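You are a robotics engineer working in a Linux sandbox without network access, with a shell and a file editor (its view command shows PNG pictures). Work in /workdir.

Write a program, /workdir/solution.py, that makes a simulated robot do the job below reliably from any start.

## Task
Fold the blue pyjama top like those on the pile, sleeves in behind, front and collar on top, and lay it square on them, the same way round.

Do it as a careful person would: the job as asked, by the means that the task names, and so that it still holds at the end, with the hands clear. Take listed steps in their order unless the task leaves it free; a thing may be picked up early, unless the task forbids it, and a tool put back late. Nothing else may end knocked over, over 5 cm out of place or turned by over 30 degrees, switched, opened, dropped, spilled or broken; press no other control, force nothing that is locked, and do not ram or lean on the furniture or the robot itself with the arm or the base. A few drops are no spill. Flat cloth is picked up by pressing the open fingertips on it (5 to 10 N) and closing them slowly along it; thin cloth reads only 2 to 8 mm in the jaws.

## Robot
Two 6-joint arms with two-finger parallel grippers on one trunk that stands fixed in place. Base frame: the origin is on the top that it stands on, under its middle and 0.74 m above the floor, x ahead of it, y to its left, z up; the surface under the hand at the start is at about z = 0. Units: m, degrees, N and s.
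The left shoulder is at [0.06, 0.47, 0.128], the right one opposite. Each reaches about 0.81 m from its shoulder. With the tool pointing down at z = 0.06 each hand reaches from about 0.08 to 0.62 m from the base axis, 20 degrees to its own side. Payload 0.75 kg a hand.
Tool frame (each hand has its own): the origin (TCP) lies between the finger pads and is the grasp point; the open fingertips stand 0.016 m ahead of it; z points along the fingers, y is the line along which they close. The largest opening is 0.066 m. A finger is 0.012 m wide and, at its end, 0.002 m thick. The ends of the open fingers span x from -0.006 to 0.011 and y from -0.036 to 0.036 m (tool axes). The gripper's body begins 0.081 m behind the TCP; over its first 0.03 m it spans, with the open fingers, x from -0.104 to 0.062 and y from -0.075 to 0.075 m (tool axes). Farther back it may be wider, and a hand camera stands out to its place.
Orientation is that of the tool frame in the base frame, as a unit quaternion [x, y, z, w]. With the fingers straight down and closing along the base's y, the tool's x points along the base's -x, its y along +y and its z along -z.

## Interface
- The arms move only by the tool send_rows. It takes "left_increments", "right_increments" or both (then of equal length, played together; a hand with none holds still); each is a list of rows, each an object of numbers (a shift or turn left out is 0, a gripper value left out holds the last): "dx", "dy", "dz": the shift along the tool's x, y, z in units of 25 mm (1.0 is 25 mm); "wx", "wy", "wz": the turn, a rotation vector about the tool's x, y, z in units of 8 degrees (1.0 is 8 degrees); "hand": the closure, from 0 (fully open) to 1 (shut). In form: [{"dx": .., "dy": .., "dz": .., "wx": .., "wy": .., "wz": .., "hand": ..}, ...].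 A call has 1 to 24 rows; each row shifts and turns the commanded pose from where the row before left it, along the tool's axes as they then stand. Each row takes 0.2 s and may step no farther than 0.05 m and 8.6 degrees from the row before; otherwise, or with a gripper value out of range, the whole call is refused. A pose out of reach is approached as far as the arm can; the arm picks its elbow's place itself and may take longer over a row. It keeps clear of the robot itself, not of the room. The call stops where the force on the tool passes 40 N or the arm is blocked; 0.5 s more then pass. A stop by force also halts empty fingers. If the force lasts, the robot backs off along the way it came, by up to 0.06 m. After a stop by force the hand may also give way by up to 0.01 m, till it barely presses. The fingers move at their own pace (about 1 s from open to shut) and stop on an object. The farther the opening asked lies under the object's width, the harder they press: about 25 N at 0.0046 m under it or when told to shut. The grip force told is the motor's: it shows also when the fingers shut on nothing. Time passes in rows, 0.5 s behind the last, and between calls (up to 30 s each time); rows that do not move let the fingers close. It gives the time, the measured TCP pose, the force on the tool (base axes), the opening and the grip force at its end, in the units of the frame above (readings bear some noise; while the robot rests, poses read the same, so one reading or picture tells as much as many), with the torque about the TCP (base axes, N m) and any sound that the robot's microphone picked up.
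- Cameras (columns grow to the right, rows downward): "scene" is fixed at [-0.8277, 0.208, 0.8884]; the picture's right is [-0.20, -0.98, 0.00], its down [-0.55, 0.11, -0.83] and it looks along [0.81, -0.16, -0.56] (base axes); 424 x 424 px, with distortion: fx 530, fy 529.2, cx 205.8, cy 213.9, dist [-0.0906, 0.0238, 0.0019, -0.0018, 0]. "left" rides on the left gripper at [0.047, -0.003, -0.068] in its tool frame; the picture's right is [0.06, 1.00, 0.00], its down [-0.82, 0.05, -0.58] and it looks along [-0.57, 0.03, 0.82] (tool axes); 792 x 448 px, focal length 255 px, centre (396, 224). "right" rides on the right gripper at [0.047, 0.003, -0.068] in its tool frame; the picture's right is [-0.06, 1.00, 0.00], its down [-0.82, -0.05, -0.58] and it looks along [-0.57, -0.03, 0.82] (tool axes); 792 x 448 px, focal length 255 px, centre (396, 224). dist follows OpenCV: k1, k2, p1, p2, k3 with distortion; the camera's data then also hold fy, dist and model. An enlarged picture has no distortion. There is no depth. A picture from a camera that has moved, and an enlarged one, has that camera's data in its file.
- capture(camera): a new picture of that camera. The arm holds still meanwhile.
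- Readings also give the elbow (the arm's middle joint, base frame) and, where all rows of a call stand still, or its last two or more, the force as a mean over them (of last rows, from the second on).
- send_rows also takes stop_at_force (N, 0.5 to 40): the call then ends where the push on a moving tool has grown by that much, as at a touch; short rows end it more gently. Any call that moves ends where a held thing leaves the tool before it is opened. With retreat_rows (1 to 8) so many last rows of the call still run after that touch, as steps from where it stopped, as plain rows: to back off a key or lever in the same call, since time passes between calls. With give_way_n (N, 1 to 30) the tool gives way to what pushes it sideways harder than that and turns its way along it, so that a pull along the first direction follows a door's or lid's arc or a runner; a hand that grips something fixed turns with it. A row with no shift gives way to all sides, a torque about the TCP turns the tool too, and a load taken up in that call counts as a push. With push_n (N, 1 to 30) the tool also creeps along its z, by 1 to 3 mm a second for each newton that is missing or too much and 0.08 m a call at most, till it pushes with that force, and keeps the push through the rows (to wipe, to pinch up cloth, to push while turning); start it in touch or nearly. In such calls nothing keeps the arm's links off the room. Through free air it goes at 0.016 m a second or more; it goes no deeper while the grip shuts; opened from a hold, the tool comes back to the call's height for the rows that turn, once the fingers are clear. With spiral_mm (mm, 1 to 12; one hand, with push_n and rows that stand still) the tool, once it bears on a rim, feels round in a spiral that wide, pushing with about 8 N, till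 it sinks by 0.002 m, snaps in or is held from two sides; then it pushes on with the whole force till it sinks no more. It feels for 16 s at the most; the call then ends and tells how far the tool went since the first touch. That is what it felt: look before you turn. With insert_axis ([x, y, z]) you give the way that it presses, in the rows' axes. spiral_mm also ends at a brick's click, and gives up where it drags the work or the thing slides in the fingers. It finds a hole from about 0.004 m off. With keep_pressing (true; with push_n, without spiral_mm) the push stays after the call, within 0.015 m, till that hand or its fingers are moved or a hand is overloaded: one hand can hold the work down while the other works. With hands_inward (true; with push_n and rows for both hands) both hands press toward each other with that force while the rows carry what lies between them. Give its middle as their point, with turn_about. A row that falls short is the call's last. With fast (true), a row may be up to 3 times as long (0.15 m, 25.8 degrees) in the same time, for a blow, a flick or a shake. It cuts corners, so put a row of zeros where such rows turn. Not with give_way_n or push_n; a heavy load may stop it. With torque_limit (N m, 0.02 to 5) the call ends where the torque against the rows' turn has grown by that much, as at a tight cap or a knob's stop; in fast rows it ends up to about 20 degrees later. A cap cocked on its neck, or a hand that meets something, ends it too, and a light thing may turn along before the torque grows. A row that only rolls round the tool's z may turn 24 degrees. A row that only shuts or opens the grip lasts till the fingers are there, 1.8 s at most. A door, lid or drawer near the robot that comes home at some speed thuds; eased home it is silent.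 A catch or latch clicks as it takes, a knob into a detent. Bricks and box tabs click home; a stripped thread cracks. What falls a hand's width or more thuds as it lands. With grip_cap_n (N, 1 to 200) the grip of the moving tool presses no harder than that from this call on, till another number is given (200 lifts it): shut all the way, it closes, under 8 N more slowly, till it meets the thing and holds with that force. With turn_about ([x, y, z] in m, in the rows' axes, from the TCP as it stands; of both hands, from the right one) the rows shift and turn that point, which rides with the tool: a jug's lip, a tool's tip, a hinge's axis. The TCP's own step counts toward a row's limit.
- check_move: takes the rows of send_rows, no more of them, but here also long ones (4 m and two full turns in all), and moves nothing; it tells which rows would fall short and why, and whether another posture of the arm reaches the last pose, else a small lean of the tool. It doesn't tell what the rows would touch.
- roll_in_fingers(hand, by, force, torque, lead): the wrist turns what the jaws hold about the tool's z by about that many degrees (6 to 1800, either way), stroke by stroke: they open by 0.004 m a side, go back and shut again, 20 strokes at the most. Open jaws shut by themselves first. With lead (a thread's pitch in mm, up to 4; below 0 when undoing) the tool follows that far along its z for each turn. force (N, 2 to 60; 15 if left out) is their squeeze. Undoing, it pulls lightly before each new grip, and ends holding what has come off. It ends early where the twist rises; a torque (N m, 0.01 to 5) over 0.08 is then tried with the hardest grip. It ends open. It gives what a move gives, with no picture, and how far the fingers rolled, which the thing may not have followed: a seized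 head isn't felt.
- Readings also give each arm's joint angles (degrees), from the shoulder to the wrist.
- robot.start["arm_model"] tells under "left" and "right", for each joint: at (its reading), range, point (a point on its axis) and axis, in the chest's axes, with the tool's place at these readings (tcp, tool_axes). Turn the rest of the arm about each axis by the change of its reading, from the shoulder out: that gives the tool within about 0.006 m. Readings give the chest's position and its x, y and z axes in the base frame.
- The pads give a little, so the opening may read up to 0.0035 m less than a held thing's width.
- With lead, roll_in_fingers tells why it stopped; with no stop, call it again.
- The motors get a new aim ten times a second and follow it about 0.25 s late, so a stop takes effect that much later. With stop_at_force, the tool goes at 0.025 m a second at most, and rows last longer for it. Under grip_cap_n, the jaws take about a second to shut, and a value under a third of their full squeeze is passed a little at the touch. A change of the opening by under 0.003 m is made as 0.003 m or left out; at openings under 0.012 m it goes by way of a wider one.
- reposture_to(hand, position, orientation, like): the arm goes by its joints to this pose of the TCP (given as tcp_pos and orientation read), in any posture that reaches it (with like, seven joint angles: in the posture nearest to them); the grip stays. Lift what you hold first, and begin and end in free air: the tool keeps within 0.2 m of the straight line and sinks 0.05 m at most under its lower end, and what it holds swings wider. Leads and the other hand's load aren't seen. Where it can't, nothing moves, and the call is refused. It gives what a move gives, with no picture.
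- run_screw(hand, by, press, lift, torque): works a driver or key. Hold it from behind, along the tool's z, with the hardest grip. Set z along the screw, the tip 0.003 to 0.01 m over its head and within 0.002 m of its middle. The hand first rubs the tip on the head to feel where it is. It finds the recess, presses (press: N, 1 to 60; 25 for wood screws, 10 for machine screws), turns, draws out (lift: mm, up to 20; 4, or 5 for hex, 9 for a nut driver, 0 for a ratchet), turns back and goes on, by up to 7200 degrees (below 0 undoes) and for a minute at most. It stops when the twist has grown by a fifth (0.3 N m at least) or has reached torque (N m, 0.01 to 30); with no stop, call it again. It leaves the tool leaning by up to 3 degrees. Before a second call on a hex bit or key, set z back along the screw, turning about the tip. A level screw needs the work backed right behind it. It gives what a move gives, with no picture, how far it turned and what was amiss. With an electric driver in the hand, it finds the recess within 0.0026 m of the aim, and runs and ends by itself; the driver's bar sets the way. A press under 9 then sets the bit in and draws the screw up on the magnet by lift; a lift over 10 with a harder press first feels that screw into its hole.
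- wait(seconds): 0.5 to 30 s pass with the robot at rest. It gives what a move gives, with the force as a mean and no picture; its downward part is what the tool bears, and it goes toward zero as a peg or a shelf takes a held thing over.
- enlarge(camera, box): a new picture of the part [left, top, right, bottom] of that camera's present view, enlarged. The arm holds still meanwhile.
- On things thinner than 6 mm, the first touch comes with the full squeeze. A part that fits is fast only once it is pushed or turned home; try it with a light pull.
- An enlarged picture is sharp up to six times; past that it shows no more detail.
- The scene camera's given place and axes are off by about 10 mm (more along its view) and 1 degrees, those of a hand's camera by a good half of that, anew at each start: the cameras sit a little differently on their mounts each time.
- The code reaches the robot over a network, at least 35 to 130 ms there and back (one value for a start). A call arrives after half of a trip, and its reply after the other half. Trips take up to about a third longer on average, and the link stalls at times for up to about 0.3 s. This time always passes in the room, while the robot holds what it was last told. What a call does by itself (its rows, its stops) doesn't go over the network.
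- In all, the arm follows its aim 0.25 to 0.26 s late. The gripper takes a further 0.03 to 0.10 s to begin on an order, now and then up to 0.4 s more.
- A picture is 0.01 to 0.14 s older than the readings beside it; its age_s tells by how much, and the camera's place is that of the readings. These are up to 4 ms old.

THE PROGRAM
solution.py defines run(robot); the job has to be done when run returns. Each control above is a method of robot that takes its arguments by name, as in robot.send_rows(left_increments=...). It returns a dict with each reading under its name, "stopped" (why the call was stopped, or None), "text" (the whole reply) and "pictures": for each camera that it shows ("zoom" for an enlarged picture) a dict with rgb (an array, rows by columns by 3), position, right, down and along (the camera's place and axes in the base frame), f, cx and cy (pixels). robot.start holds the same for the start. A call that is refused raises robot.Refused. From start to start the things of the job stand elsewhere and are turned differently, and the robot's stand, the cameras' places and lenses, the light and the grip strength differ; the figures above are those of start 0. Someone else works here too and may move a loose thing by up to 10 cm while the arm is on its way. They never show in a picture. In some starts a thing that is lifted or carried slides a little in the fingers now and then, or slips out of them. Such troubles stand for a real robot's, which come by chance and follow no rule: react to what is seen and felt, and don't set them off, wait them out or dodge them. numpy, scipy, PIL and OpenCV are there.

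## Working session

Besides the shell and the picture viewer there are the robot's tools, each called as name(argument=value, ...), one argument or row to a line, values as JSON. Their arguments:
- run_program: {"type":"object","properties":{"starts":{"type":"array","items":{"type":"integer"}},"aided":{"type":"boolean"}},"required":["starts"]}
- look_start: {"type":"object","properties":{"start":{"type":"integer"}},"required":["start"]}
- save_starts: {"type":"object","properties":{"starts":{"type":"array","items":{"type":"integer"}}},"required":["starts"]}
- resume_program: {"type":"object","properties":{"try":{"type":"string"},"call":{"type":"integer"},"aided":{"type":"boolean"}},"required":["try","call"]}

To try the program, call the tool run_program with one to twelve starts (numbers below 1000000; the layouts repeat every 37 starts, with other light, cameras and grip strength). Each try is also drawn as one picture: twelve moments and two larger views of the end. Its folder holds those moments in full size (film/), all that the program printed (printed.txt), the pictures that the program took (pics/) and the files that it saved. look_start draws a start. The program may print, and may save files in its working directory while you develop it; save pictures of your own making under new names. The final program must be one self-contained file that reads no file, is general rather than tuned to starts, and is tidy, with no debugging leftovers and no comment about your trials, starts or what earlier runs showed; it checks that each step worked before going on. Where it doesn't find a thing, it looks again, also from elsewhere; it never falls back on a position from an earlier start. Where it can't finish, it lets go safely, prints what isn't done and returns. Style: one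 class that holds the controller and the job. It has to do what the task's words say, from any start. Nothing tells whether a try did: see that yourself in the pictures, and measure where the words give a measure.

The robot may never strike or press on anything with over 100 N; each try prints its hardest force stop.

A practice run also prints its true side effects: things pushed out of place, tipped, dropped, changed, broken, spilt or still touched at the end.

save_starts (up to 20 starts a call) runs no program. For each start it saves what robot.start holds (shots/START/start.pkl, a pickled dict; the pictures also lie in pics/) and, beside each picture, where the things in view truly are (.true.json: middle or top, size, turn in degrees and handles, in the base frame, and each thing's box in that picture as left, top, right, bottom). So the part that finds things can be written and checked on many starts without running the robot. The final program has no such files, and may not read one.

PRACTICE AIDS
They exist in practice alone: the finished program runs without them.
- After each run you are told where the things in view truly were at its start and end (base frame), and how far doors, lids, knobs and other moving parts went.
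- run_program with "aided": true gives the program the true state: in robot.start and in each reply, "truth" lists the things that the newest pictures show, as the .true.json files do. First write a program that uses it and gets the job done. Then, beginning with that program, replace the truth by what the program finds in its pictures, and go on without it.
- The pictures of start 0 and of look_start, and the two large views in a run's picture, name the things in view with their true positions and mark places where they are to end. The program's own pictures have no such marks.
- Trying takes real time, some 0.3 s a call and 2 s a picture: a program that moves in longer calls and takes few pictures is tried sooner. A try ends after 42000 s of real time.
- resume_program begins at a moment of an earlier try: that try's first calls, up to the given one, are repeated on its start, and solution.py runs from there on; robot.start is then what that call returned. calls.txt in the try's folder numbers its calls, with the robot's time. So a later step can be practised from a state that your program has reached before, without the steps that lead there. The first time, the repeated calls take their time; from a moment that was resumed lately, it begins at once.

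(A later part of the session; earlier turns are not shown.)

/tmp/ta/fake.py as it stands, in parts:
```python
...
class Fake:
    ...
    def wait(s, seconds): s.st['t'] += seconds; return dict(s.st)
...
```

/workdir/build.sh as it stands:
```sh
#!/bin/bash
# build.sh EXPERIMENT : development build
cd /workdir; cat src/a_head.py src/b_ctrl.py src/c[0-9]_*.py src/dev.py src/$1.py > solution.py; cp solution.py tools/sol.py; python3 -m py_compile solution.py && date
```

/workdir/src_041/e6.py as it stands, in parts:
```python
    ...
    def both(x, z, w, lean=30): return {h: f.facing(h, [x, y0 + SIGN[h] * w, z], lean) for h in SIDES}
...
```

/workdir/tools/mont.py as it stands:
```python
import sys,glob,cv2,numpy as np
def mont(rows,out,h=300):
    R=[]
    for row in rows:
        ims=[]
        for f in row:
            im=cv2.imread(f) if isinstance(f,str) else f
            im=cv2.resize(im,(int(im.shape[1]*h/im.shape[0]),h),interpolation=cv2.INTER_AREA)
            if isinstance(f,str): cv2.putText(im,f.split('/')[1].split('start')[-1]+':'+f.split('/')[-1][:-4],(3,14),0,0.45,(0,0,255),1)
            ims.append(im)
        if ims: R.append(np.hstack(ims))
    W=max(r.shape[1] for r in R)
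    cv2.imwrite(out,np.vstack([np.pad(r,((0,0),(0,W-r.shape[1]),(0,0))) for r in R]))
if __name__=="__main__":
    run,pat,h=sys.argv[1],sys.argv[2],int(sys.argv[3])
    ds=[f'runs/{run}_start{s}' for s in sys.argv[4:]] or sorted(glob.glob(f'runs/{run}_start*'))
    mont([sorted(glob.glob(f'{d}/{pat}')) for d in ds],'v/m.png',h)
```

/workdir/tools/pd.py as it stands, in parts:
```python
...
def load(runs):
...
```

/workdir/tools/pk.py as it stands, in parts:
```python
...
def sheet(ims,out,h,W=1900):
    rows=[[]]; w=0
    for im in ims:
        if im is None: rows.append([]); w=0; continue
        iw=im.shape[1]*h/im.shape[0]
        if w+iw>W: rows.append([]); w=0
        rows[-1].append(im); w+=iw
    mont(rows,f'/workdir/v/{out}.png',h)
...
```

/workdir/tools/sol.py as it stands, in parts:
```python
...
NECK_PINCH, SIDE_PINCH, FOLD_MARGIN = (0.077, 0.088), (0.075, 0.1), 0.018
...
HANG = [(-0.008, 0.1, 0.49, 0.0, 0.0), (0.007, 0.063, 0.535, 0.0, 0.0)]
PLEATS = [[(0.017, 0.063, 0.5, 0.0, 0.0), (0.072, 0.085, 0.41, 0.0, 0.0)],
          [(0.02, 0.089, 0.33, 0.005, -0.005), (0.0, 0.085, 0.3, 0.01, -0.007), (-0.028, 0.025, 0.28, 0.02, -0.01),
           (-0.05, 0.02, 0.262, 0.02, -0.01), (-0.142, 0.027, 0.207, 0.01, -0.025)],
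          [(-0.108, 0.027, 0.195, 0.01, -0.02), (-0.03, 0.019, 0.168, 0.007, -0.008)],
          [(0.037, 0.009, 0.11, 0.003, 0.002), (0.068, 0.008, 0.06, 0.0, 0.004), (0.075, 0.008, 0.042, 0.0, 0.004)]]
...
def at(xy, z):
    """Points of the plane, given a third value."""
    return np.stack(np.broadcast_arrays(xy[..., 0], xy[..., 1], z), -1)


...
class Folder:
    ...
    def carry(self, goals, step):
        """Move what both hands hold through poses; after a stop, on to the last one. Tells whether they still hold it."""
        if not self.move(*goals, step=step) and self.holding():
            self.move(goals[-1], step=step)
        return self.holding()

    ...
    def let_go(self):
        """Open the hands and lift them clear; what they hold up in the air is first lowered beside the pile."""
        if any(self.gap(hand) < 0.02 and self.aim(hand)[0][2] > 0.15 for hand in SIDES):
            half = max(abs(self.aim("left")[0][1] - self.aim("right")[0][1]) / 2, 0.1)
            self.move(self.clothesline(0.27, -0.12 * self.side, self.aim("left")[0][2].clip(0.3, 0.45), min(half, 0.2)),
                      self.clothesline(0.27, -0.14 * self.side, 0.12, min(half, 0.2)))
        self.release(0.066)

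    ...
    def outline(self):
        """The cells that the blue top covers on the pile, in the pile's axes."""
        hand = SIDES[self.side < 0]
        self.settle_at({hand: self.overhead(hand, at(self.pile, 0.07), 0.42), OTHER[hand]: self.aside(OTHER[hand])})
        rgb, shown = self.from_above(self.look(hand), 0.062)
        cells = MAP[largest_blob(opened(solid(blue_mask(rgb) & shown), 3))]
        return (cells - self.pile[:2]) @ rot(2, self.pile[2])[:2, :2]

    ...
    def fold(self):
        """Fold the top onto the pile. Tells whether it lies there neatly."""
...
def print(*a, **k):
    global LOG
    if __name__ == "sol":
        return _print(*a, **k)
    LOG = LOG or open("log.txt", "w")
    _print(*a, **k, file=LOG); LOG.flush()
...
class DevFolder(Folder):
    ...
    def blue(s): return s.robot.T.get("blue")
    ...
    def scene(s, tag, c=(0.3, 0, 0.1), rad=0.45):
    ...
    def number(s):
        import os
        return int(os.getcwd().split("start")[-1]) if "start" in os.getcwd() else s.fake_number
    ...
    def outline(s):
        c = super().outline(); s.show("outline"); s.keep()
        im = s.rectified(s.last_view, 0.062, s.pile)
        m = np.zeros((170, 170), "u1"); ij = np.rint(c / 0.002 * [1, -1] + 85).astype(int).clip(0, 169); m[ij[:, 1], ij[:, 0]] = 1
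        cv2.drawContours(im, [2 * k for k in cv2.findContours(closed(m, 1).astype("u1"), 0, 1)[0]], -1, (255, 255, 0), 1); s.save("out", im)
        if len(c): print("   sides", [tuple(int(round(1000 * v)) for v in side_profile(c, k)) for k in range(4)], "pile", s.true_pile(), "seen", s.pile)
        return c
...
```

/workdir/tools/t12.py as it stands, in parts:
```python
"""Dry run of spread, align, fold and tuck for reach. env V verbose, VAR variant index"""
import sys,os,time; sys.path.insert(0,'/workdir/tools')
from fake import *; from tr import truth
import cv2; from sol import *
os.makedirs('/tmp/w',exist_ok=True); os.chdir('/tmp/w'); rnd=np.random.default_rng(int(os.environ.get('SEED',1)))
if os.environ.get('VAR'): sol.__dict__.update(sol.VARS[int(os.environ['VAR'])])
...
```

View /workdir/v/a.png

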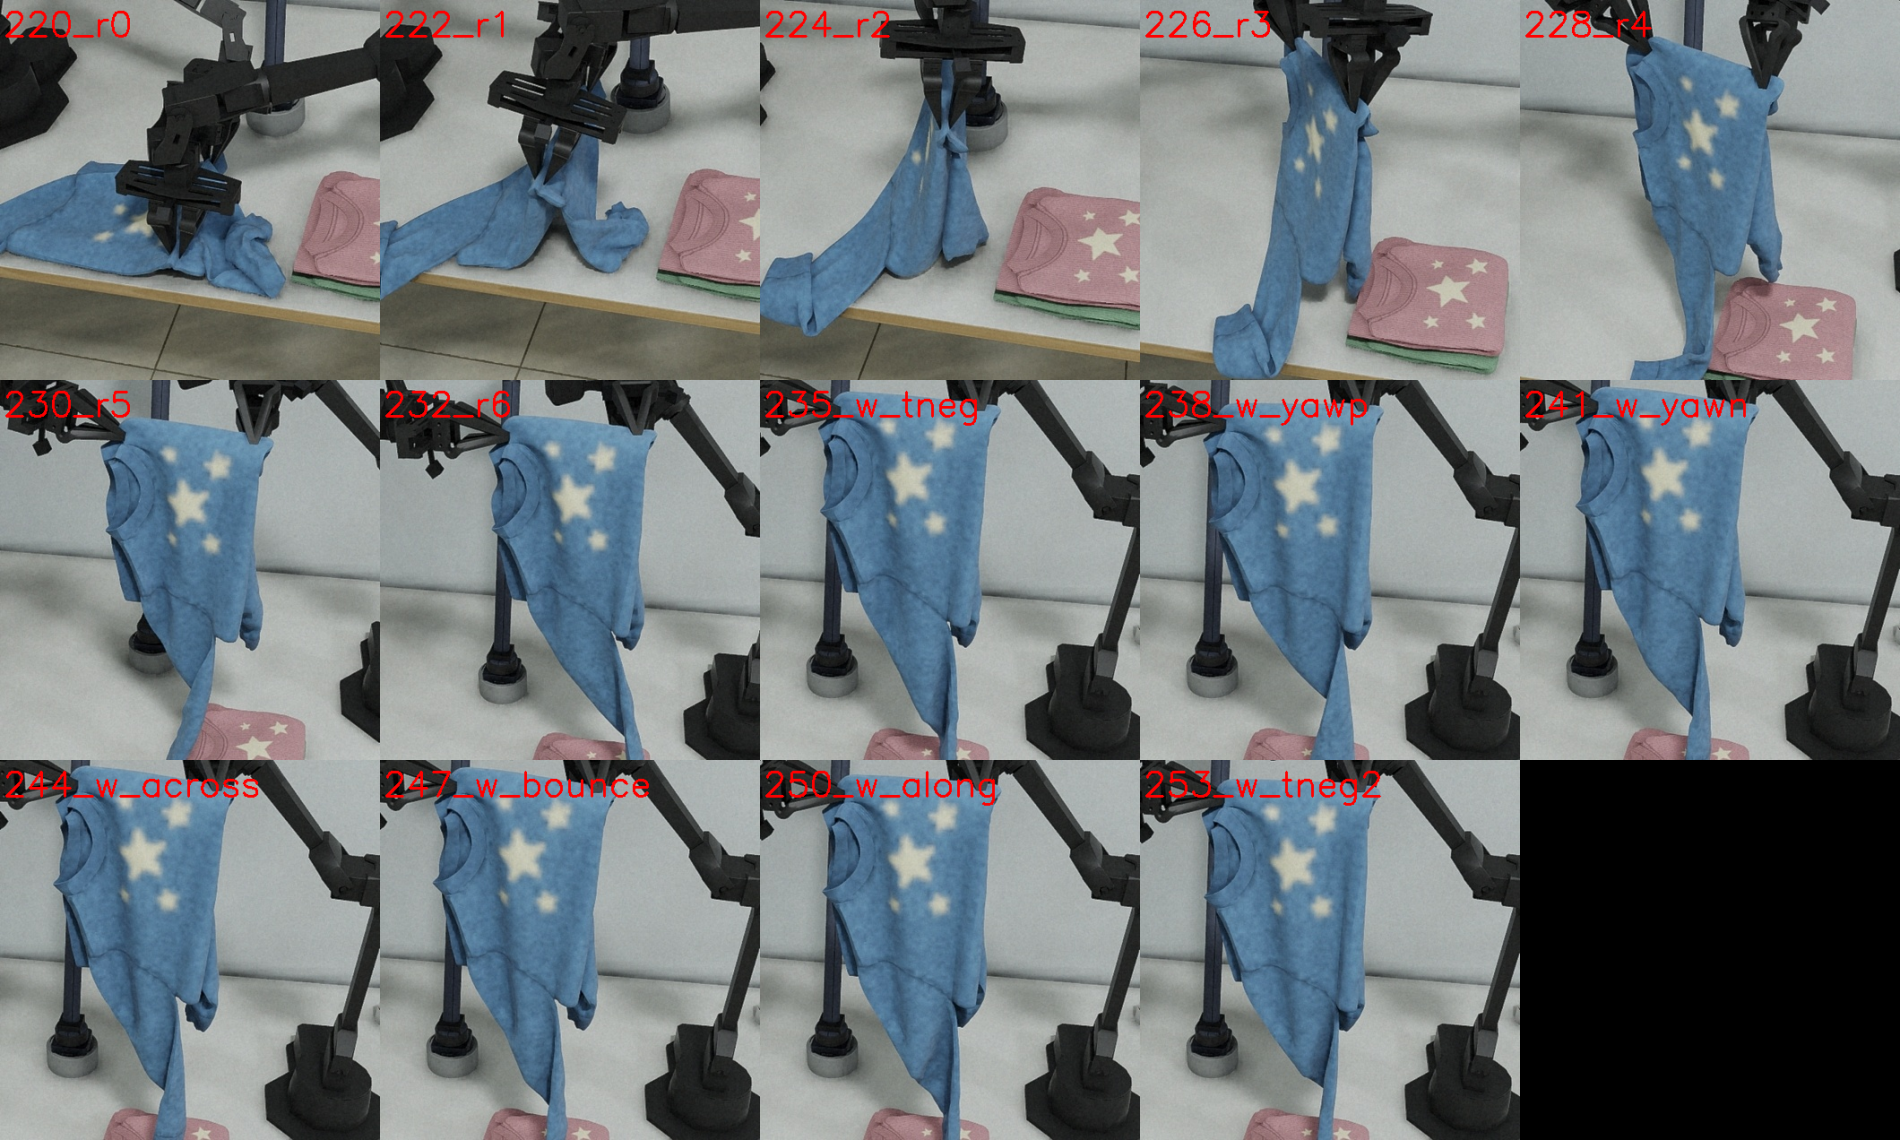

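```bash
cd /workdir && python - <<'E'
import pickle,glob
f=sorted(glob.glob('runs/045_start671/k*.pkl'))[-1]; k=pickle.load(open(f,'rb')); print(k['T']['blue']); print(k['T']['pink'])
E
for r in 028 043 045; do for d in runs/${r}_start*; do echo "$d $(grep -m1 '   sides' $d/log.txt | cut -c9-90) $(grep RESULT $d/log.txt | head -1 | sed 's/.*top /top /' | cut -c1-22)"; done; done | sed 's/runs.//; s/_start/ /'
```

```text
{'name': 'blue pyjama top', 'centre': [0.245, 0.233, 0.068], 'corners': [[0.337, 0.133, 0.062], [0.317, 0.32, 0.067], [0.149, 0.305, 0.077], [0.154, 0.11, 0.055]], 'top_z': 0.094, 'own_corners': [[0.28, 0.242, 0.054], [0.187, 0.242, 0.053], [0.197, 0.16, 0.054], [0.315, 0.177, 0.053]], 'lies_open': 0.22, 'neck': [0.248, 0.121, 0.059]}
{'name': 'folded pink pyjama top', 'centre': [0.244, 0.211, 0.039], 'size': [0.203, 0.204, 0.026], 'yaw': -178.0, 'tilt': 0, 'foot_top_z': [0.026, 0.052]}
028 223  [(2, 108, 106), (40, 97, 88), (-26, 108, 105), (-12, 116, 107)] pile [   0.248    top 0.098 open 0.24 pi
028 225  [(64, 106, 92), (58, 105, 93), (-70, 120, 98), (-54, 110, 89)] pile [ 0.276 -0.2  top 0.094 open 0.22 pi
028 228  [(-60, 102, 90), (-20, 102, 97), (-58, 107, 91), (-54, 101, 87)] pile [ 0.272 -0. top 0.103 open 0.2 pil
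028 231  [(22, 103, 99), (-88, 103, 92), (-36, 111, 107), (-56, 122, 110)] pile [   0.243  top 0.09 open 0.24 pil
028 232  [(34, 98, 93), (52, 104, 89), (-78, 116, 87), (-18, 113, 95)] pile [ 0.283 -0.211 top 0.095 open 0.22 pi
028 238  [(-70, 109, 92), (50, 100, 95), (-56, 107, 91), (-52, 112, 85)] pile [ 0.279 -0.2 top 0.112 open 0.22 pi
028 240  [(58, 96, 88), (60, 107, 97), (-78, 114, 97), (-58, 106, 88)] pile [ 0.264 -0.203 top 0.093 open 0.22 pi
028 241  [(72, 108, 96), (54, 106, 95), (-72, 122, 99), (-34, 100, 91)] pile [ 0.281 -0.20 top 0.09 open 0.23 pil
028 246  [(56, 103, 96), (46, 106, 95), (-70, 115, 94), (-38, 116, 97)] pile [ 0.28  -0.19 top 0.09 open 0.23 pil
028 255  [(30, 111, 107), (-62, 99, 92), (-40, 99, 94), (-36, 109, 96)] pile [   0.226     top 0.094 open 0.23 pi
028 256  [(66, 112, 101), (48, 109, 93), (-66, 114, 92), (-44, 113, 98)] pile [ 0.284 -0.2 top 0.09 open 0.23 pil
028 257  
043 629  [(56, 103, 93), (46, 100, 89), (-44, 113, 92), (68, 100, 92)] pile [ 0.278 -0.205 top 0.107 open 0.21 pi
043 631  [(-46, 105, 99), (-76, 93, 85), (18, 97, 79), (-36, 115, 102)] pile [   0.243     top 0.113 open 0.2 pil
043 639  [(38, 103, 98), (58, 109, 94), (-54, 102, 83), (-32, 103, 89)] pile [ 0.283 -0.20 top 0.102 open 0.22 pi
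043 640  [(-6, 105, 103), (-60, 94, 87), (-28, 113, 100), (-30, 113, 102)] pile [   0.247  top 0.108 open 0.22 pi
043 641  [(72, 104, 97), (74, 114, 97), (-40, 99, 84), (66, 86, 83)] pile [ 0.269 -0.203 1 top 0.099 open 0.21 pi
043 642  [(4, 104, 102), (46, 97, 85), (14, 114, 109), (-34, 110, 97)] pile [   0.239    0 top 0.093 open 0.23 pi
043 647  [(60, 104, 95), (28, 103, 98), (-66, 111, 86), (-26, 110, 90)] pile [ 0.276 -0.20 top 0.1 open 0.22 pile
043 651  [(-26, 103, 100), (-80, 104, 92), (-52, 113, 100), (-68, 108, 95)] pile [   0.25  top 0.092 open 0.23 pi
043 653  [(-74, 104, 98), (32, 103, 91), (-54, 99, 86), (-28, 110, 95)] pile [ 0.27  -0.20 top 0.095 open 0.21 pi
043 654  [(8, 103, 103), (-78, 100, 92), (-12, 105, 91), (-40, 105, 94)] pile [   0.226    top 0.103 open 0.22 pi
043 662  [(20, 106, 103), (-80, 104, 96), (-48, 110, 100), (-36, 113, 93)] pile [   0.239  top 0.092 open 0.24 pi
043 664  [(40, 104, 98), (-46, 95, 87), (-58, 94, 84), (-54, 99, 95)] pile [ 0.274 -0.211  top 0.1 open 0.21 pile
045 667  [(-14, 102, 97), (-38, 112, 102), (-56, 110, 95), (-34, 90, 86)] pile [   0.285   top 0.095 open 0.22 pi
045 668  [(8, 100, 98), (52, 109, 99), (-10, 109, 104), (80, 95, 86)] pile [   0.251    0. top 0.104 open 0.21 pi
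045 669  [(66, 107, 97), (58, 106, 95), (-56, 107, 85), (-36, 93, 89)] pile [ 0.274 -0.199 top 0.093 open 0.21 pi
045 670  top 0.039 open 0.47 pi
045 671  [(-2, 102, 98), (-50, 106, 95), (-40, 105, 98), (-30, 117, 95)] pile [   0.244    top 0.092 open 0.22 pi
045 672  [(-54, 101, 93), (54, 107, 101), (-44, 108, 78), (-4, 104, 77)] pile [ 0.281 -0.1 top 0.115 open 0.21 pi
045 675  [(90, 103, 97), (64, 111, 95), (-56, 119, 111), (-50, 95, 87)] pile [  0.259   0. top 0.109 open 0.23 pi
045 676  [(62, 104, 92), (40, 133, 102), (-62, 100, 83), (-56, 96, 86)] pile [ 0.285 -0.21 top 0.096 open 0.21 pi
045 682  [(64, 111, 101), (42, 109, 98), (-46, 96, 84), (-38, 97, 88)] pile [ 0.289 -0.198 top 0.096 open 0.21 pi
045 684  [(26, 109, 104), (40, 102, 95), (-48, 97, 87), (-50, 102, 93)] pile [ 0.279 -0.21 top 0.091 open 0.22 pi
045 685  [(78, 104, 98), (-72, 110, 96), (-52, 113, 88), (-20, 99, 86)] pile [ 0.279 -0.21 top 0.099 open 0.22 pi
045 699  [(14, 103, 101), (46, 110, 98), (-36, 101, 93), (-30, 104, 92)] pile [  0.246   0 top 0.104 open 0.22 pi
```

```bash
cd /workdir && python - <<'E'
import sys,glob,cv2,re,ast,numpy as np; sys.path.insert(0,'tools')
from pk import sheet
ims=[]
for r,s in [('045',699),('045',671),('045',670),('028',238),('045',672),('045',684)]:
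    L=open(f'runs/{r}_start{s}/log.txt').read()
    print(r,s,re.findall(r"'length': ([\d.]+), 'star': ([\d.]+)",L)[:4], re.findall(r"press #\d+ (3\d .*)",L)[:5])
    fs=sorted(glob.glob(f'runs/{r}_start{s}/s*_L.jpg')[:]+glob.glob(f'runs/{r}_start{s}/s*_A.jpg'))[:2]
    if s==672: fs=sorted(glob.glob(f'runs/{r}_start{s}/s*_L.jpg')[:]+glob.glob(f'runs/{r}_start{s}/s*_A.jpg')); fs=[fs[0],fs[-1]]
    for f in fs:
        im=cv2.imread(f)
        side=1 if s%37 not in (0,3,6,10,12,16,18,19,23,24,34,35) else -1
        x=(265 if side>0 else 95)-(40 if s==672 else 0)
        im=im[75:265,x:x+240]; im=cv2.resize(im,None,fx=2,fy=2,interpolation=cv2.INTER_CUBIC)
        cv2.putText(im,f"{s} {f[-9:-4]}",(3,30),0,1,(0,0,255),2); ims.append(im)
sheet(ims,'a',380,1930)
E
```

```text
045 699 [('0.22', '0.065'), ('0.2', '0.086')] ["31 {'left': 4.6, 'right': 3.9}"]
045 671 [('0.232', '0.065'), ('0.2', '0.09')] ["31 {'left': 15.7, 'right': 15.1}", "31 {'right': 5.5}"]
045 670 [('0.228', '0.063'), ('0.194', '0.085')] ["31 {'left': 3.2, 'right': 8.3}"]
028 238 [('0.232', '0.061'), ('0.192', '0.085')] ["32 {'left': 4.8, 'right': 5.6}"]
045 672 [('0.226', '0.055'), ('0.214', '0.069'), ('0.198', '0.085')] ["31 {'left': 4.8, 'right': 5.7}", "31 {'left': 5.3, 'right': 6.6}"]
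045 684 [('0.232', '0.059'), ('0.2', '0.09')] ["31 {'left': 3.2, 'right': 4.9}"]
```

View /workdir/v/a.png

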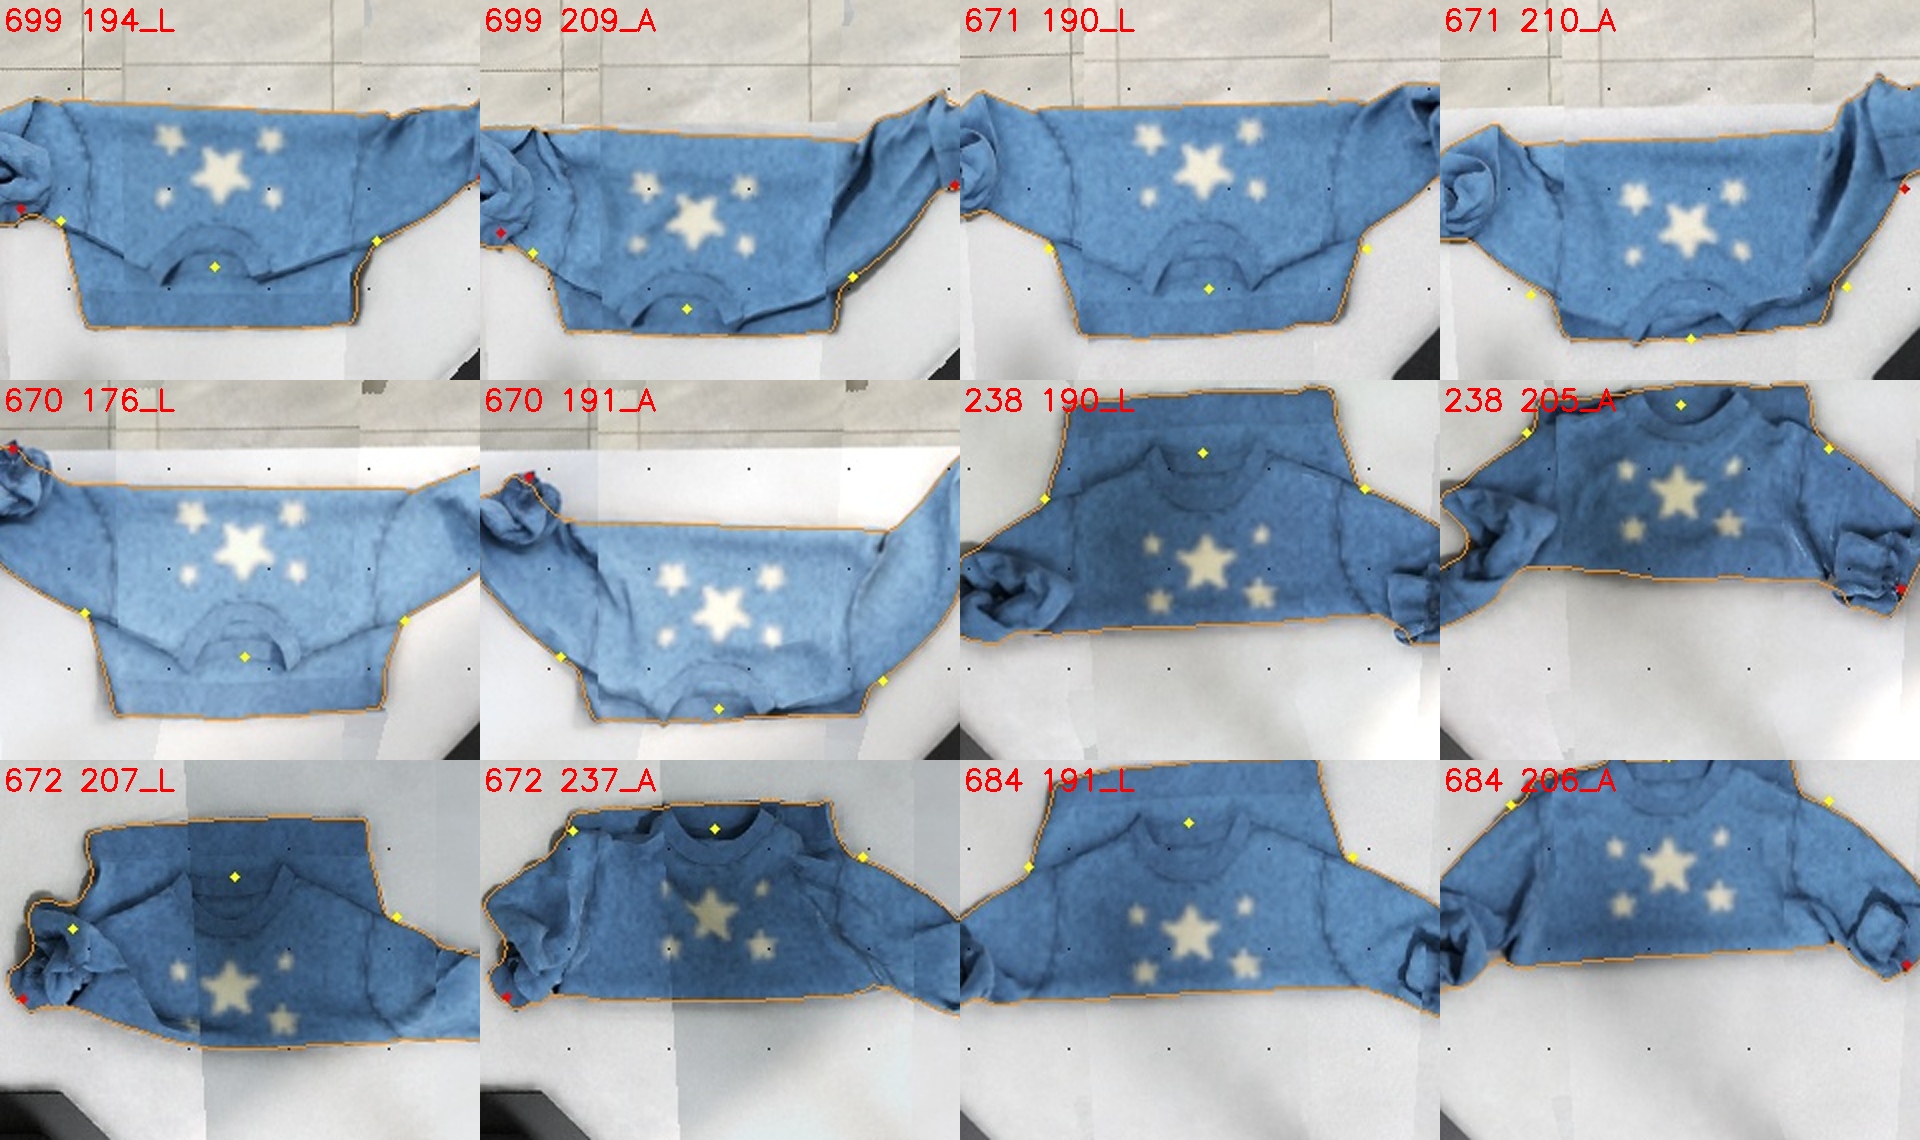

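```bash
cd /workdir && cat > src/e28.py <<'E'
END = [(0.037, 0.006, 0.11, 0.003, 0.002), (0.068, 0.005, 0.06, 0.0, 0.004), (0.075, 0.005, 0.042, 0.0, 0.004)]
BACK = [(-0.108, 0.018, 0.195, 0.005, -0.018), (-0.03, 0.012, 0.168, 0.003, -0.007)]
PATHS = dict(
    cur=[HANG[1]] + sum(PLEATS, []),
    old=[(0.007, 0.06, 0.535, 0, 0), (0.017, 0.06, 0.5, 0.0, 0.0), (0.072, 0.06, 0.41, 0.0, 0.0), (0.01, 0.045, 0.32, 0.005, -0.005), (-0.05, 0.032, 0.27, 0.01, -0.01),
         (-0.142, 0.014, 0.207, 0.01, -0.02), (-0.108, 0.012, 0.195, 0.01, -0.016), (-0.03, 0.008, 0.168, 0.007, -0.006)] + END,
    exc=[(0.007, 0.055, 0.535, 0, 0), (0.017, 0.055, 0.5, 0, 0), (0.072, 0.045, 0.41, 0, 0), (0.04, 0.04, 0.365, 0, 0), (0.022, 0.08, 0.335, 0.005, -0.005), (0, 0.078, 0.3, 0.005, -0.007),
         (-0.028, 0.025, 0.28, 0.005, -0.01), (-0.05, 0.02, 0.262, 0.005, -0.01), (-0.142, 0.02, 0.207, 0.005, -0.022)] + BACK + END,
    neg=[(0.007, 0.06, 0.535, -0.012, 0), (0.017, 0.06, 0.5, -0.012, 0), (0.072, 0.07, 0.41, -0.012, 0), (0.02, 0.07, 0.33, -0.012, -0.005), (0, 0.065, 0.3, -0.012, -0.007),
         (-0.028, 0.015, 0.28, -0.012, -0.01), (-0.05, 0.008, 0.262, -0.01, -0.01), (-0.142, 0.02, 0.207, 0.0, -0.022)] + BACK + END,
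    mid=[(0.007, 0.06, 0.535, 0, 0), (0.017, 0.06, 0.5, 0, 0), (0.072, 0.06, 0.41, 0, 0), (0.015, 0.065, 0.325, 0, -0.005), (-0.005, 0.06, 0.3, 0, -0.007),
         (-0.05, 0.018, 0.268, 0, -0.01), (-0.142, 0.022, 0.207, 0.003, -0.022)] + BACK + END,
)
STARTS = [699, 671, 631, 651, 662, 675, 231, 223, 682, 684, 647, 669]
def experiment(f):
    k = STARTS.index(f.number()) if f.number() in STARTS else 0; names = list(PATHS); names = names[k % 5:] + names[:k % 5]
    globals()["FOLD_MARGIN"] = 0.011 if f.number() in (699, 675, 682, 669, 231, 647) else 0.018
    globals()["SMOOTH_LENGTH"] = 0.275
    LIFT = [(0.04, 0.02, 0.15, 0, 0), (0.0, 0.04, 0.3, 0, 0)]
    globals()["PLEATS"] = sum([[(LIFT if i else []) + PATHS[n][:1], PATHS[n][1:]] for i, n in enumerate(names)], [])
    print("VARIANTS", names, FOLD_MARGIN); f.tag = "heap"
    def lay(rise, hang, *parts):
        if not (f.carry(rise, 0.04) and f.carry(hang, 0.02)): return False
        for i, n in enumerate(names):
            if not f.carry(parts[2 * i], 0.04): return False
            f.state = f.robot.wait(seconds=1.0)
            if i in (0, 1): f.both("z0")
            if not f.carry(parts[2 * i + 1], 0.022): return False
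            f.scene("p_" + n, at(f.pile, 0.06), 0.175); b = f.blue()
            print("LAID", n, f.inpile(b["corners"]), f.inpile(b["own_corners"] + [b["neck"]]), b["top_z"])
        return True
    f.lay = lay; f.neaten = lambda: len(f.outline())
    try: f.fold()
    except GiveUp: print(traceback.format_exc()); f.let_go()
E
./build.sh e28; cat > /tmp/t.py <<'E'
import sys; sys.path.insert(0,'/workdir/tools')
src=open('/workdir/tools/t12.py').read().replace("os.makedirs(","sol.PLEATS=[[(0.04,0.02,0.15,0,0),(0.0,0.04,0.3,0,0)]+p for p in sol.PATHS.values()];os.makedirs(",1)
exec(src)
E
python /tmp/t.py 33 5 2 16 18 2>&1 | cut -c1-250
```

```text
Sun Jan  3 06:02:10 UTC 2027
33 1 ok [  0.242   0.223 172.883] t 275 cpu 15 [] []
5 1 ok [  0.263   0.201 180.992] t 277 cpu 15 [] []
2 1 ok [  0.25    0.217 176.064] t 279 cpu 15 [] []
16 -1 ok [ 0.261 -0.215  5.007] t 277 cpu 15 [] []
18 -1 ok [ 0.291 -0.196  0.825] t 276 cpu 14 [] []
```

run_program(
  starts=[699,671,631,651,662,675,231,223,682,684,647,669],
  aided=true,
)

```text
start 699: the program ran to its end; ended at 397 s after 281 calls; force stops 0; side effects: pyjama pile was pushed out of place; picture: runs/047_start699/film.png
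truly, at the start (base frame, m): blue pyjama top middle [0.142, -0.128, 0.028], its own corners (two of the hem, then the upper outer ends) [[0.104, -0.216, 0.004], [0.122, -0.007, 0.002], [0.152, -0.114, 0.001], [0.165, -0.129, 0.001]], the middle of its top edge [0.079, -0.086, 0.002], 15% lying open
truly, at the end (base frame, m): blue pyjama top middle [0.242, 0.223, 0.063], its own corners (two of the hem, then the upper outer ends) [[0.291, 0.234, 0.055], [0.198, 0.289, 0.056], [0.187, 0.162, 0.062], [0.303, 0.112, 0.053]], the middle of its top edge [0.239, 0.111, 0.06], 24% lying open; folded pink pyjama top middle [0.247, 0.201, 0.039], turned 178.0 degrees; folded green pyjama top middle [0.256, 0.198, 0.013], turned 174.0 degrees

start 671: the program ran to its end; ended at 390 s after 265 calls; force stops 0; side effects: pyjama pile was pushed out of place; picture: runs/047_start671/film.png
truly, at the start (base frame, m): blue pyjama top middle [0.138, -0.219, 0.028], its own corners (two of the hem, then the upper outer ends) [[0.1, -0.307, 0.004], [0.118, -0.098, 0.002], [0.149, -0.205, 0.001], [0.161, -0.22, 0.001]], the middle of its top edge [0.075, -0.177, 0.002], 16% lying open; folded pink pyjama top middle [0.195, 0.204, 0.039], turned 72.0 degrees; folded green pyjama top middle [0.181, 0.197, 0.013], turned 69.0 degrees
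truly, at the end (base frame, m): blue pyjama top middle [0.244, 0.208, 0.067], its own corners (two of the hem, then the upper outer ends) [[0.288, 0.228, 0.053], [0.202, 0.188, 0.057], [0.204, 0.14, 0.06], [0.321, 0.141, 0.053]], the middle of its top edge [0.258, 0.101, 0.055], 22% lying open; folded pink pyjama top middle [0.246, 0.2, 0.039], turned -170.0 degrees; folded green pyjama top middle [0.257, 0.209, 0.013], turned -175.0 degrees
truly, parts that move: dial turns from 0 (shut) to 355 (open) degrees: 0 at the start, 0 to 0 on the way, 0 at the end

start 631: the program ran to its end; ended at 412 s after 285 calls; force stops 0; side effects: pyjama pile was pushed out of place; picture: runs/047_start631/film.png
truly, at the start (base frame, m): blue pyjama top middle [0.185, -0.13, 0.028], its own corners (two of the hem, then the upper outer ends) [[0.204, -0.223, 0.004], [0.101, -0.04, 0.002], [0.187, -0.112, 0.001], [0.205, -0.117, 0.001]], the middle of its top edge [0.109, -0.13, 0.002], 15% lying open; folded pink pyjama top middle [0.228, 0.276, 0.039], turned 74.0 degrees; folded green pyjama top middle [0.215, 0.268, 0.013], turned 71.0 degrees
truly, at the end (base frame, m): blue pyjama top middle [0.257, 0.232, 0.061], its own corners (two of the hem, then the upper outer ends) [[0.307, 0.236, 0.055], [0.236, 0.318, 0.004], [0.202, 0.151, 0.053], [0.339, 0.146, 0.053]], the middle of its top edge [0.261, 0.118, 0.059], 27% lying open; folded pink pyjama top middle [0.255, 0.204, 0.039], turned -174.0 degrees; folded green pyjama top middle [0.266, 0.215, 0.013], turned -176.0 degrees
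truly, parts that move: dial turns from 0 (shut) to 355 (open) degrees: 0 at the start, 0 to 0 on the way, 0 at the end

start 651: the program ran to its end; ended at 383 s after 287 calls; force stops 0; side effects: pyjama pile was pushed out of place; picture: runs/047_start651/film.png
truly, at the start (base frame, m): blue pyjama top middle [0.153, -0.102, 0.028], its own corners (two of the hem, then the upper outer ends) [[0.118, -0.191, 0.004], [0.129, 0.018, 0.002], [0.163, -0.088, 0.001], [0.176, -0.102, 0.001]], the middle of its top edge [0.088, -0.062, 0.002], 16% lying open; folded pink pyjama top middle [0.156, 0.224, 0.039], turned 109.0 degrees; folded green pyjama top middle [0.166, 0.205, 0.013], turned 106.0 degrees
truly, at the end (base frame, m): blue pyjama top middle [0.245, 0.245, 0.064], its own corners (two of the hem, then the upper outer ends) [[0.266, 0.301, 0.053], [0.216, 0.353, 0.055], [0.205, 0.174, 0.053], [0.304, 0.154, 0.053]], the middle of its top edge [0.25, 0.122, 0.054], 24% lying open; folded pink pyjama top middle [0.252, 0.225, 0.039], turned -177.0 degrees; folded green pyjama top middle [0.265, 0.227, 0.013], turned 178.0 degrees
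truly, parts that move: dial turns from 0 (shut) to 355 (open) degrees: 0 at the start, 0 to 0 on the way, 0 at the end

start 662: the program ran to its end; ended at 509 s after 393 calls; force stops 1, the hardest at 49 N; side effects: pyjama pile was pushed out of place; picture: runs/047_start662/film.png
truly, at the start (base frame, m): blue pyjama top middle [0.142, -0.128, 0.028], its own corners (two of the hem, then the upper outer ends) [[0.104, -0.216, 0.004], [0.122, -0.007, 0.002], [0.152, -0.114, 0.001], [0.165, -0.129, 0.001]], the middle of its top edge [0.079, -0.086, 0.002], 15% lying open
truly, at the end (base frame, m): blue pyjama top middle [0.296, -0.069, 0.024], its own corners (two of the hem, then the upper outer ends) [[0.305, -0.472, 0.002], [0.229, 0.183, 0.065], [0.291, 0.049, 0.044], [0.264, -0.184, 0.007]], the middle of its top edge [0.257, -0.013, 0.006], 42% lying open; folded pink pyjama top middle [0.248, 0.21, 0.039], turned 178.0 degrees; folded green pyjama top middle [0.263, 0.199, 0.013], turned 176.0 degrees

start 675: the program ran to its end; ended at 389 s after 290 calls; force stops 0; side effects: pyjama pile was pushed out of place; picture: runs/047_start675/film.png
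truly, at the start (base frame, m): blue pyjama top middle [0.273, -0.069, 0.028], its own corners (two of the hem, then the upper outer ends) [[0.263, -0.164, 0.004], [0.219, 0.041, 0.002], [0.279, -0.053, 0.001], [0.296, -0.063, 0.001]], the middle of its top edge [0.2, -0.048, 0.002], 16% lying open; folded pink pyjama top middle [0.197, 0.237, 0.039], turned 111.0 degrees; folded green pyjama top middle [0.208, 0.217, 0.013], turned 108.0 degrees
truly, at the end (base frame, m): blue pyjama top middle [0.259, 0.211, 0.066], its own corners (two of the hem, then the upper outer ends) [[0.307, 0.237, 0.056], [0.196, 0.231, 0.059], [0.195, 0.142, 0.053], [0.333, 0.106, 0.056]], the middle of its top edge [0.243, 0.1, 0.059], 23% lying open; folded pink pyjama top middle [0.256, 0.192, 0.039], turned 179.0 degrees; folded green pyjama top middle [0.267, 0.193, 0.013], turned 176.0 degrees
truly, parts that move: dial turns from 0 (shut) to 355 (open) degrees: 0 at the start, 0 to 0 on the way, 0 at the end

start 231: the program ran to its end; ended at 362 s after 264 calls; force stops 0; side effects: pyjama pile was pushed out of place; picture: runs/047_start231/film.png
truly, at the start (base frame, m): blue pyjama top middle [0.273, -0.069, 0.028], its own corners (two of the hem, then the upper outer ends) [[0.263, -0.164, 0.004], [0.219, 0.041, 0.002], [0.279, -0.053, 0.001], [0.296, -0.063, 0.001]], the middle of its top edge [0.2, -0.048, 0.002], 16% lying open; folded pink pyjama top middle [0.197, 0.237, 0.039], turned 111.0 degrees; folded green pyjama top middle [0.208, 0.217, 0.013], turned 108.0 degrees
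truly, at the end (base frame, m): blue pyjama top middle [0.255, 0.205, 0.066], its own corners (two of the hem, then the upper outer ends) [[0.312, 0.217, 0.056], [0.201, 0.233, 0.053], [0.173, 0.151, 0.053], [0.345, 0.105, 0.057]], the middle of its top edge [0.243, 0.099, 0.06], 24% lying open; folded pink pyjama top middle [0.253, 0.192, 0.039], turned 170.0 degrees; folded green pyjama top middle [0.264, 0.184, 0.013], turned 168.0 degrees
truly, parts that move: dial turns from 0 (shut) to 355 (open) degrees: 0 at the start, 0 to 0 on the way, 0 at the end

start 223: the program ran to its end; ended at 384 s after 259 calls; force stops 0; side effects: pyjama pile was pushed out of place; picture: runs/047_start223/film.png
truly, at the start (base frame, m): blue pyjama top middle [0.333, -0.177, 0.028], its own corners (two of the hem, then the upper outer ends) [[0.315, -0.271, 0.004], [0.288, -0.063, 0.002], [0.341, -0.161, 0.001], [0.356, -0.173, 0.001]], the middle of its top edge [0.262, -0.15, 0.002], 16% lying open; folded pink pyjama top middle [0.292, 0.268, 0.039], turned 69.0 degrees; folded green pyjama top middle [0.278, 0.261, 0.013], turned 66.0 degrees
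truly, at the end (base frame, m): blue pyjama top middle [0.25, 0.235, 0.067], its own corners (two of the hem, then the upper outer ends) [[0.286, 0.254, 0.055], [0.222, 0.217, 0.058], [0.208, 0.184, 0.058], [0.326, 0.154, 0.059]], the middle of its top edge [0.247, 0.124, 0.058], 22% lying open; folded pink pyjama top middle [0.247, 0.217, 0.039], turned 179.0 degrees; folded green pyjama top middle [0.256, 0.212, 0.013], turned 175.0 degrees
truly, parts that move: dial turns from 0 (shut) to 355 (open) degrees: 0 at the start, 0 to 0 on the way, 0 at the end

start 682: the program ran to its end; ended at 386 s after 267 calls; force stops 0; side effects: pyjama pile was pushed out of place; picture: runs/047_start682/film.png
truly, at the start (base frame, m): blue pyjama top middle [0.157, 0.157, 0.028], its own corners (two of the hem, then the upper outer ends) [[0.205, 0.239, 0.004], [0.162, 0.034, 0.002], [0.145, 0.144, 0.001], [0.134, 0.16, 0.001]], the middle of its top edge [0.215, 0.107, 0.002], 16% lying open; dial middle [0.548, -0.54, 0.048], turned to 0.0 degrees (shut 0.0, open 355.0); kitchen timer middle [0.548, -0.54, 0.017], turned -105.0 degrees; folded pink pyjama top middle [0.234, -0.289, 0.039], turned -92.0 degrees; folded green pyjama top middle [0.24, -0.276, 0.013], turned -95.0 degrees
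truly, at the end (base frame, m): blue pyjama top middle [0.272, -0.22, 0.074], its own corners (two of the hem, then the upper outer ends) [[0.265, -0.256, 0.055], [0.349, -0.196, 0.06], [0.306, -0.161, 0.066], [0.203, -0.137, 0.063]], the middle of its top edge [0.278, -0.097, 0.054], 20% lying open; folded pink pyjama top middle [0.276, -0.201, 0.039], turned 2.0 degrees; folded green pyjama top middle [0.266, -0.199, 0.013], turned -2.0 degrees
truly, parts that move: dial turns from 0 (shut) to 355 (open) degrees: 0 at the start, 0 to 0 on the way, 0 at the end

start 684: the program ran to its end; ended at 399 s after 283 calls; force stops 0; side effects: pyjama pile was pushed out of place; picture: runs/047_start684/film.png
truly, at the start (base frame, m): blue pyjama top middle [0.151, 0.181, 0.028], its own corners (two of the hem, then the upper outer ends) [[0.16, 0.276, 0.004], [0.206, 0.072, 0.002], [0.145, 0.165, 0.001], [0.128, 0.175, 0.001]], the middle of its top edge [0.224, 0.16, 0.002], 15% lying open; dial middle [0.548, -0.54, 0.048], turned to 0.0 degrees (shut 0.0, open 355.0); kitchen timer middle [0.548, -0.54, 0.017], turned -105.0 degrees; folded pink pyjama top middle [0.138, -0.242, 0.039], turned -75.0 degrees; folded green pyjama top middle [0.129, -0.223, 0.013], turned -78.0 degrees
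truly, at the end (base frame, m): blue pyjama top middle [0.266, -0.228, 0.067], its own corners (two of the hem, then the upper outer ends) [[0.228, -0.219, 0.056], [0.302, -0.247, 0.056], [0.321, -0.156, 0.055], [0.18, -0.123, 0.052]], the middle of its top edge [0.275, -0.116, 0.075], 23% lying open; folded pink pyjama top middle [0.279, -0.216, 0.039], turned -1.0 degrees; folded green pyjama top middle [0.27, -0.215, 0.013], turned -4.0 degrees
truly, parts that move: dial turns from 0 (shut) to 355 (open) degrees: 0 at the start, 0 to 0 on the way, 0 at the end

start 647: the program ran to its end; ended at 410 s after 292 calls; force stops 0; side effects: pyjama pile was pushed out of place; picture: runs/047_start647/film.png
truly, at the start (base frame, m): blue pyjama top middle [0.151, 0.181, 0.028], its own corners (two of the hem, then the upper outer ends) [[0.16, 0.276, 0.004], [0.206, 0.072, 0.002], [0.145, 0.165, 0.001], [0.128, 0.175, 0.001]], the middle of its top edge [0.224, 0.16, 0.002], 15% lying open; dial middle [0.548, -0.54, 0.048], turned to 0.0 degrees (shut 0.0, open 355.0); kitchen timer middle [0.548, -0.54, 0.017], turned -105.0 degrees; folded pink pyjama top middle [0.138, -0.242, 0.039], turned -75.0 degrees; folded green pyjama top middle [0.129, -0.223, 0.013], turned -78.0 degrees
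truly, at the end (base frame, m): blue pyjama top middle [0.265, -0.226, 0.068], its own corners (two of the hem, then the upper outer ends) [[0.285, -0.269, 0.055], [0.288, -0.277, 0.057], [0.315, -0.162, 0.065], [0.178, -0.125, 0.05]], the middle of its top edge [0.286, -0.116, 0.048], 23% lying open; folded pink pyjama top middle [0.274, -0.218, 0.039], turned -1.0 degrees; folded green pyjama top middle [0.265, -0.219, 0.013], turned -3.0 degrees
truly, parts that move: dial turns from 0 (shut) to 355 (open) degrees: 0 at the start, 0 to 0 on the way, 0 at the end

start 669: the program ran to its end; ended at 378 s after 271 calls; force stops 0; side effects: pyjama pile was pushed out of place; picture: runs/047_start669/film.png
truly, at the start (base frame, m): blue pyjama top middle [0.177, 0.206, 0.028], its own corners (two of the hem, then the upper outer ends) [[0.148, 0.297, 0.004], [0.272, 0.127, 0.002], [0.178, 0.188, 0.001], [0.159, 0.191, 0.001]], the middle of its top edge [0.253, 0.215, 0.002], 15% lying open; dial middle [0.548, -0.54, 0.048], turned to 0.0 degrees (shut 0.0, open 355.0); kitchen timer middle [0.548, -0.54, 0.017], turned -105.0 degrees; folded pink pyjama top middle [0.23, -0.298, 0.039], turned -103.0 degrees; folded green pyjama top middle [0.242, -0.288, 0.013], turned -105.0 degrees
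truly, at the end (base frame, m): blue pyjama top middle [0.269, -0.208, 0.066], its own corners (two of the hem, then the upper outer ends) [[0.247, -0.222, 0.056], [0.296, -0.222, 0.063], [0.306, -0.126, 0.067], [0.185, -0.139, 0.053]], the middle of its top edge [0.252, -0.09, 0.049], 22% lying open; folded pink pyjama top middle [0.27, -0.194, 0.039], turned 9.0 degrees; folded green pyjama top middle [0.259, -0.206, 0.013], turned 5.0 degrees
truly, parts that move: dial turns from 0 (shut) to 355 (open) degrees: 0 at the start, 0 to 0 on the way, 0 at the end
```

```bash
cd /workdir; cat > tools/ml.py <<'E'
"""ml.py RUN out H names starts... : multi-lay sheet, a row per start, a column per path."""
import sys,glob,cv2,numpy as np; sys.path.insert(0,'/workdir/tools')
from pk import sheet
run,out,h,names=sys.argv[1],sys.argv[2],int(sys.argv[3]),sys.argv[4].split(','); ims=[]
for s in sys.argv[5:]:
    order=[f.split('_p_')[1][:-4] for f in sorted(glob.glob(f'/workdir/runs/{run}_start{s}/s*_p_*.jpg'))]
    for n in names:
        fs=glob.glob(f'/workdir/runs/{run}_start{s}/s*_p_{n}.jpg')+sorted(glob.glob(f'/workdir/runs/{run}_start{s}/s*_{n}.jpg'))
        im=cv2.imread(fs[0]) if fs else np.zeros((400,400,3),'u1'); im=cv2.resize(im[:,:im.shape[0]],(400,400),interpolation=cv2.INTER_AREA)
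        cv2.putText(im,f"{s} {n} {order.index(n)+1 if n in order else ''}",(3,24),0,0.8,(0,0,255),2); ims.append(im)
    ims.append(None)
sheet(ims[:-1],out,h,2400)
E
python tools/ml.py 047 a 290 z0,cur,old,exc,neg,mid,end 699 671 631 651 675; python tools/ml.py 047 b 290 z0,cur,old,exc,neg,mid,end 231 223 682 684 647 669
```

```text
(no output)
```

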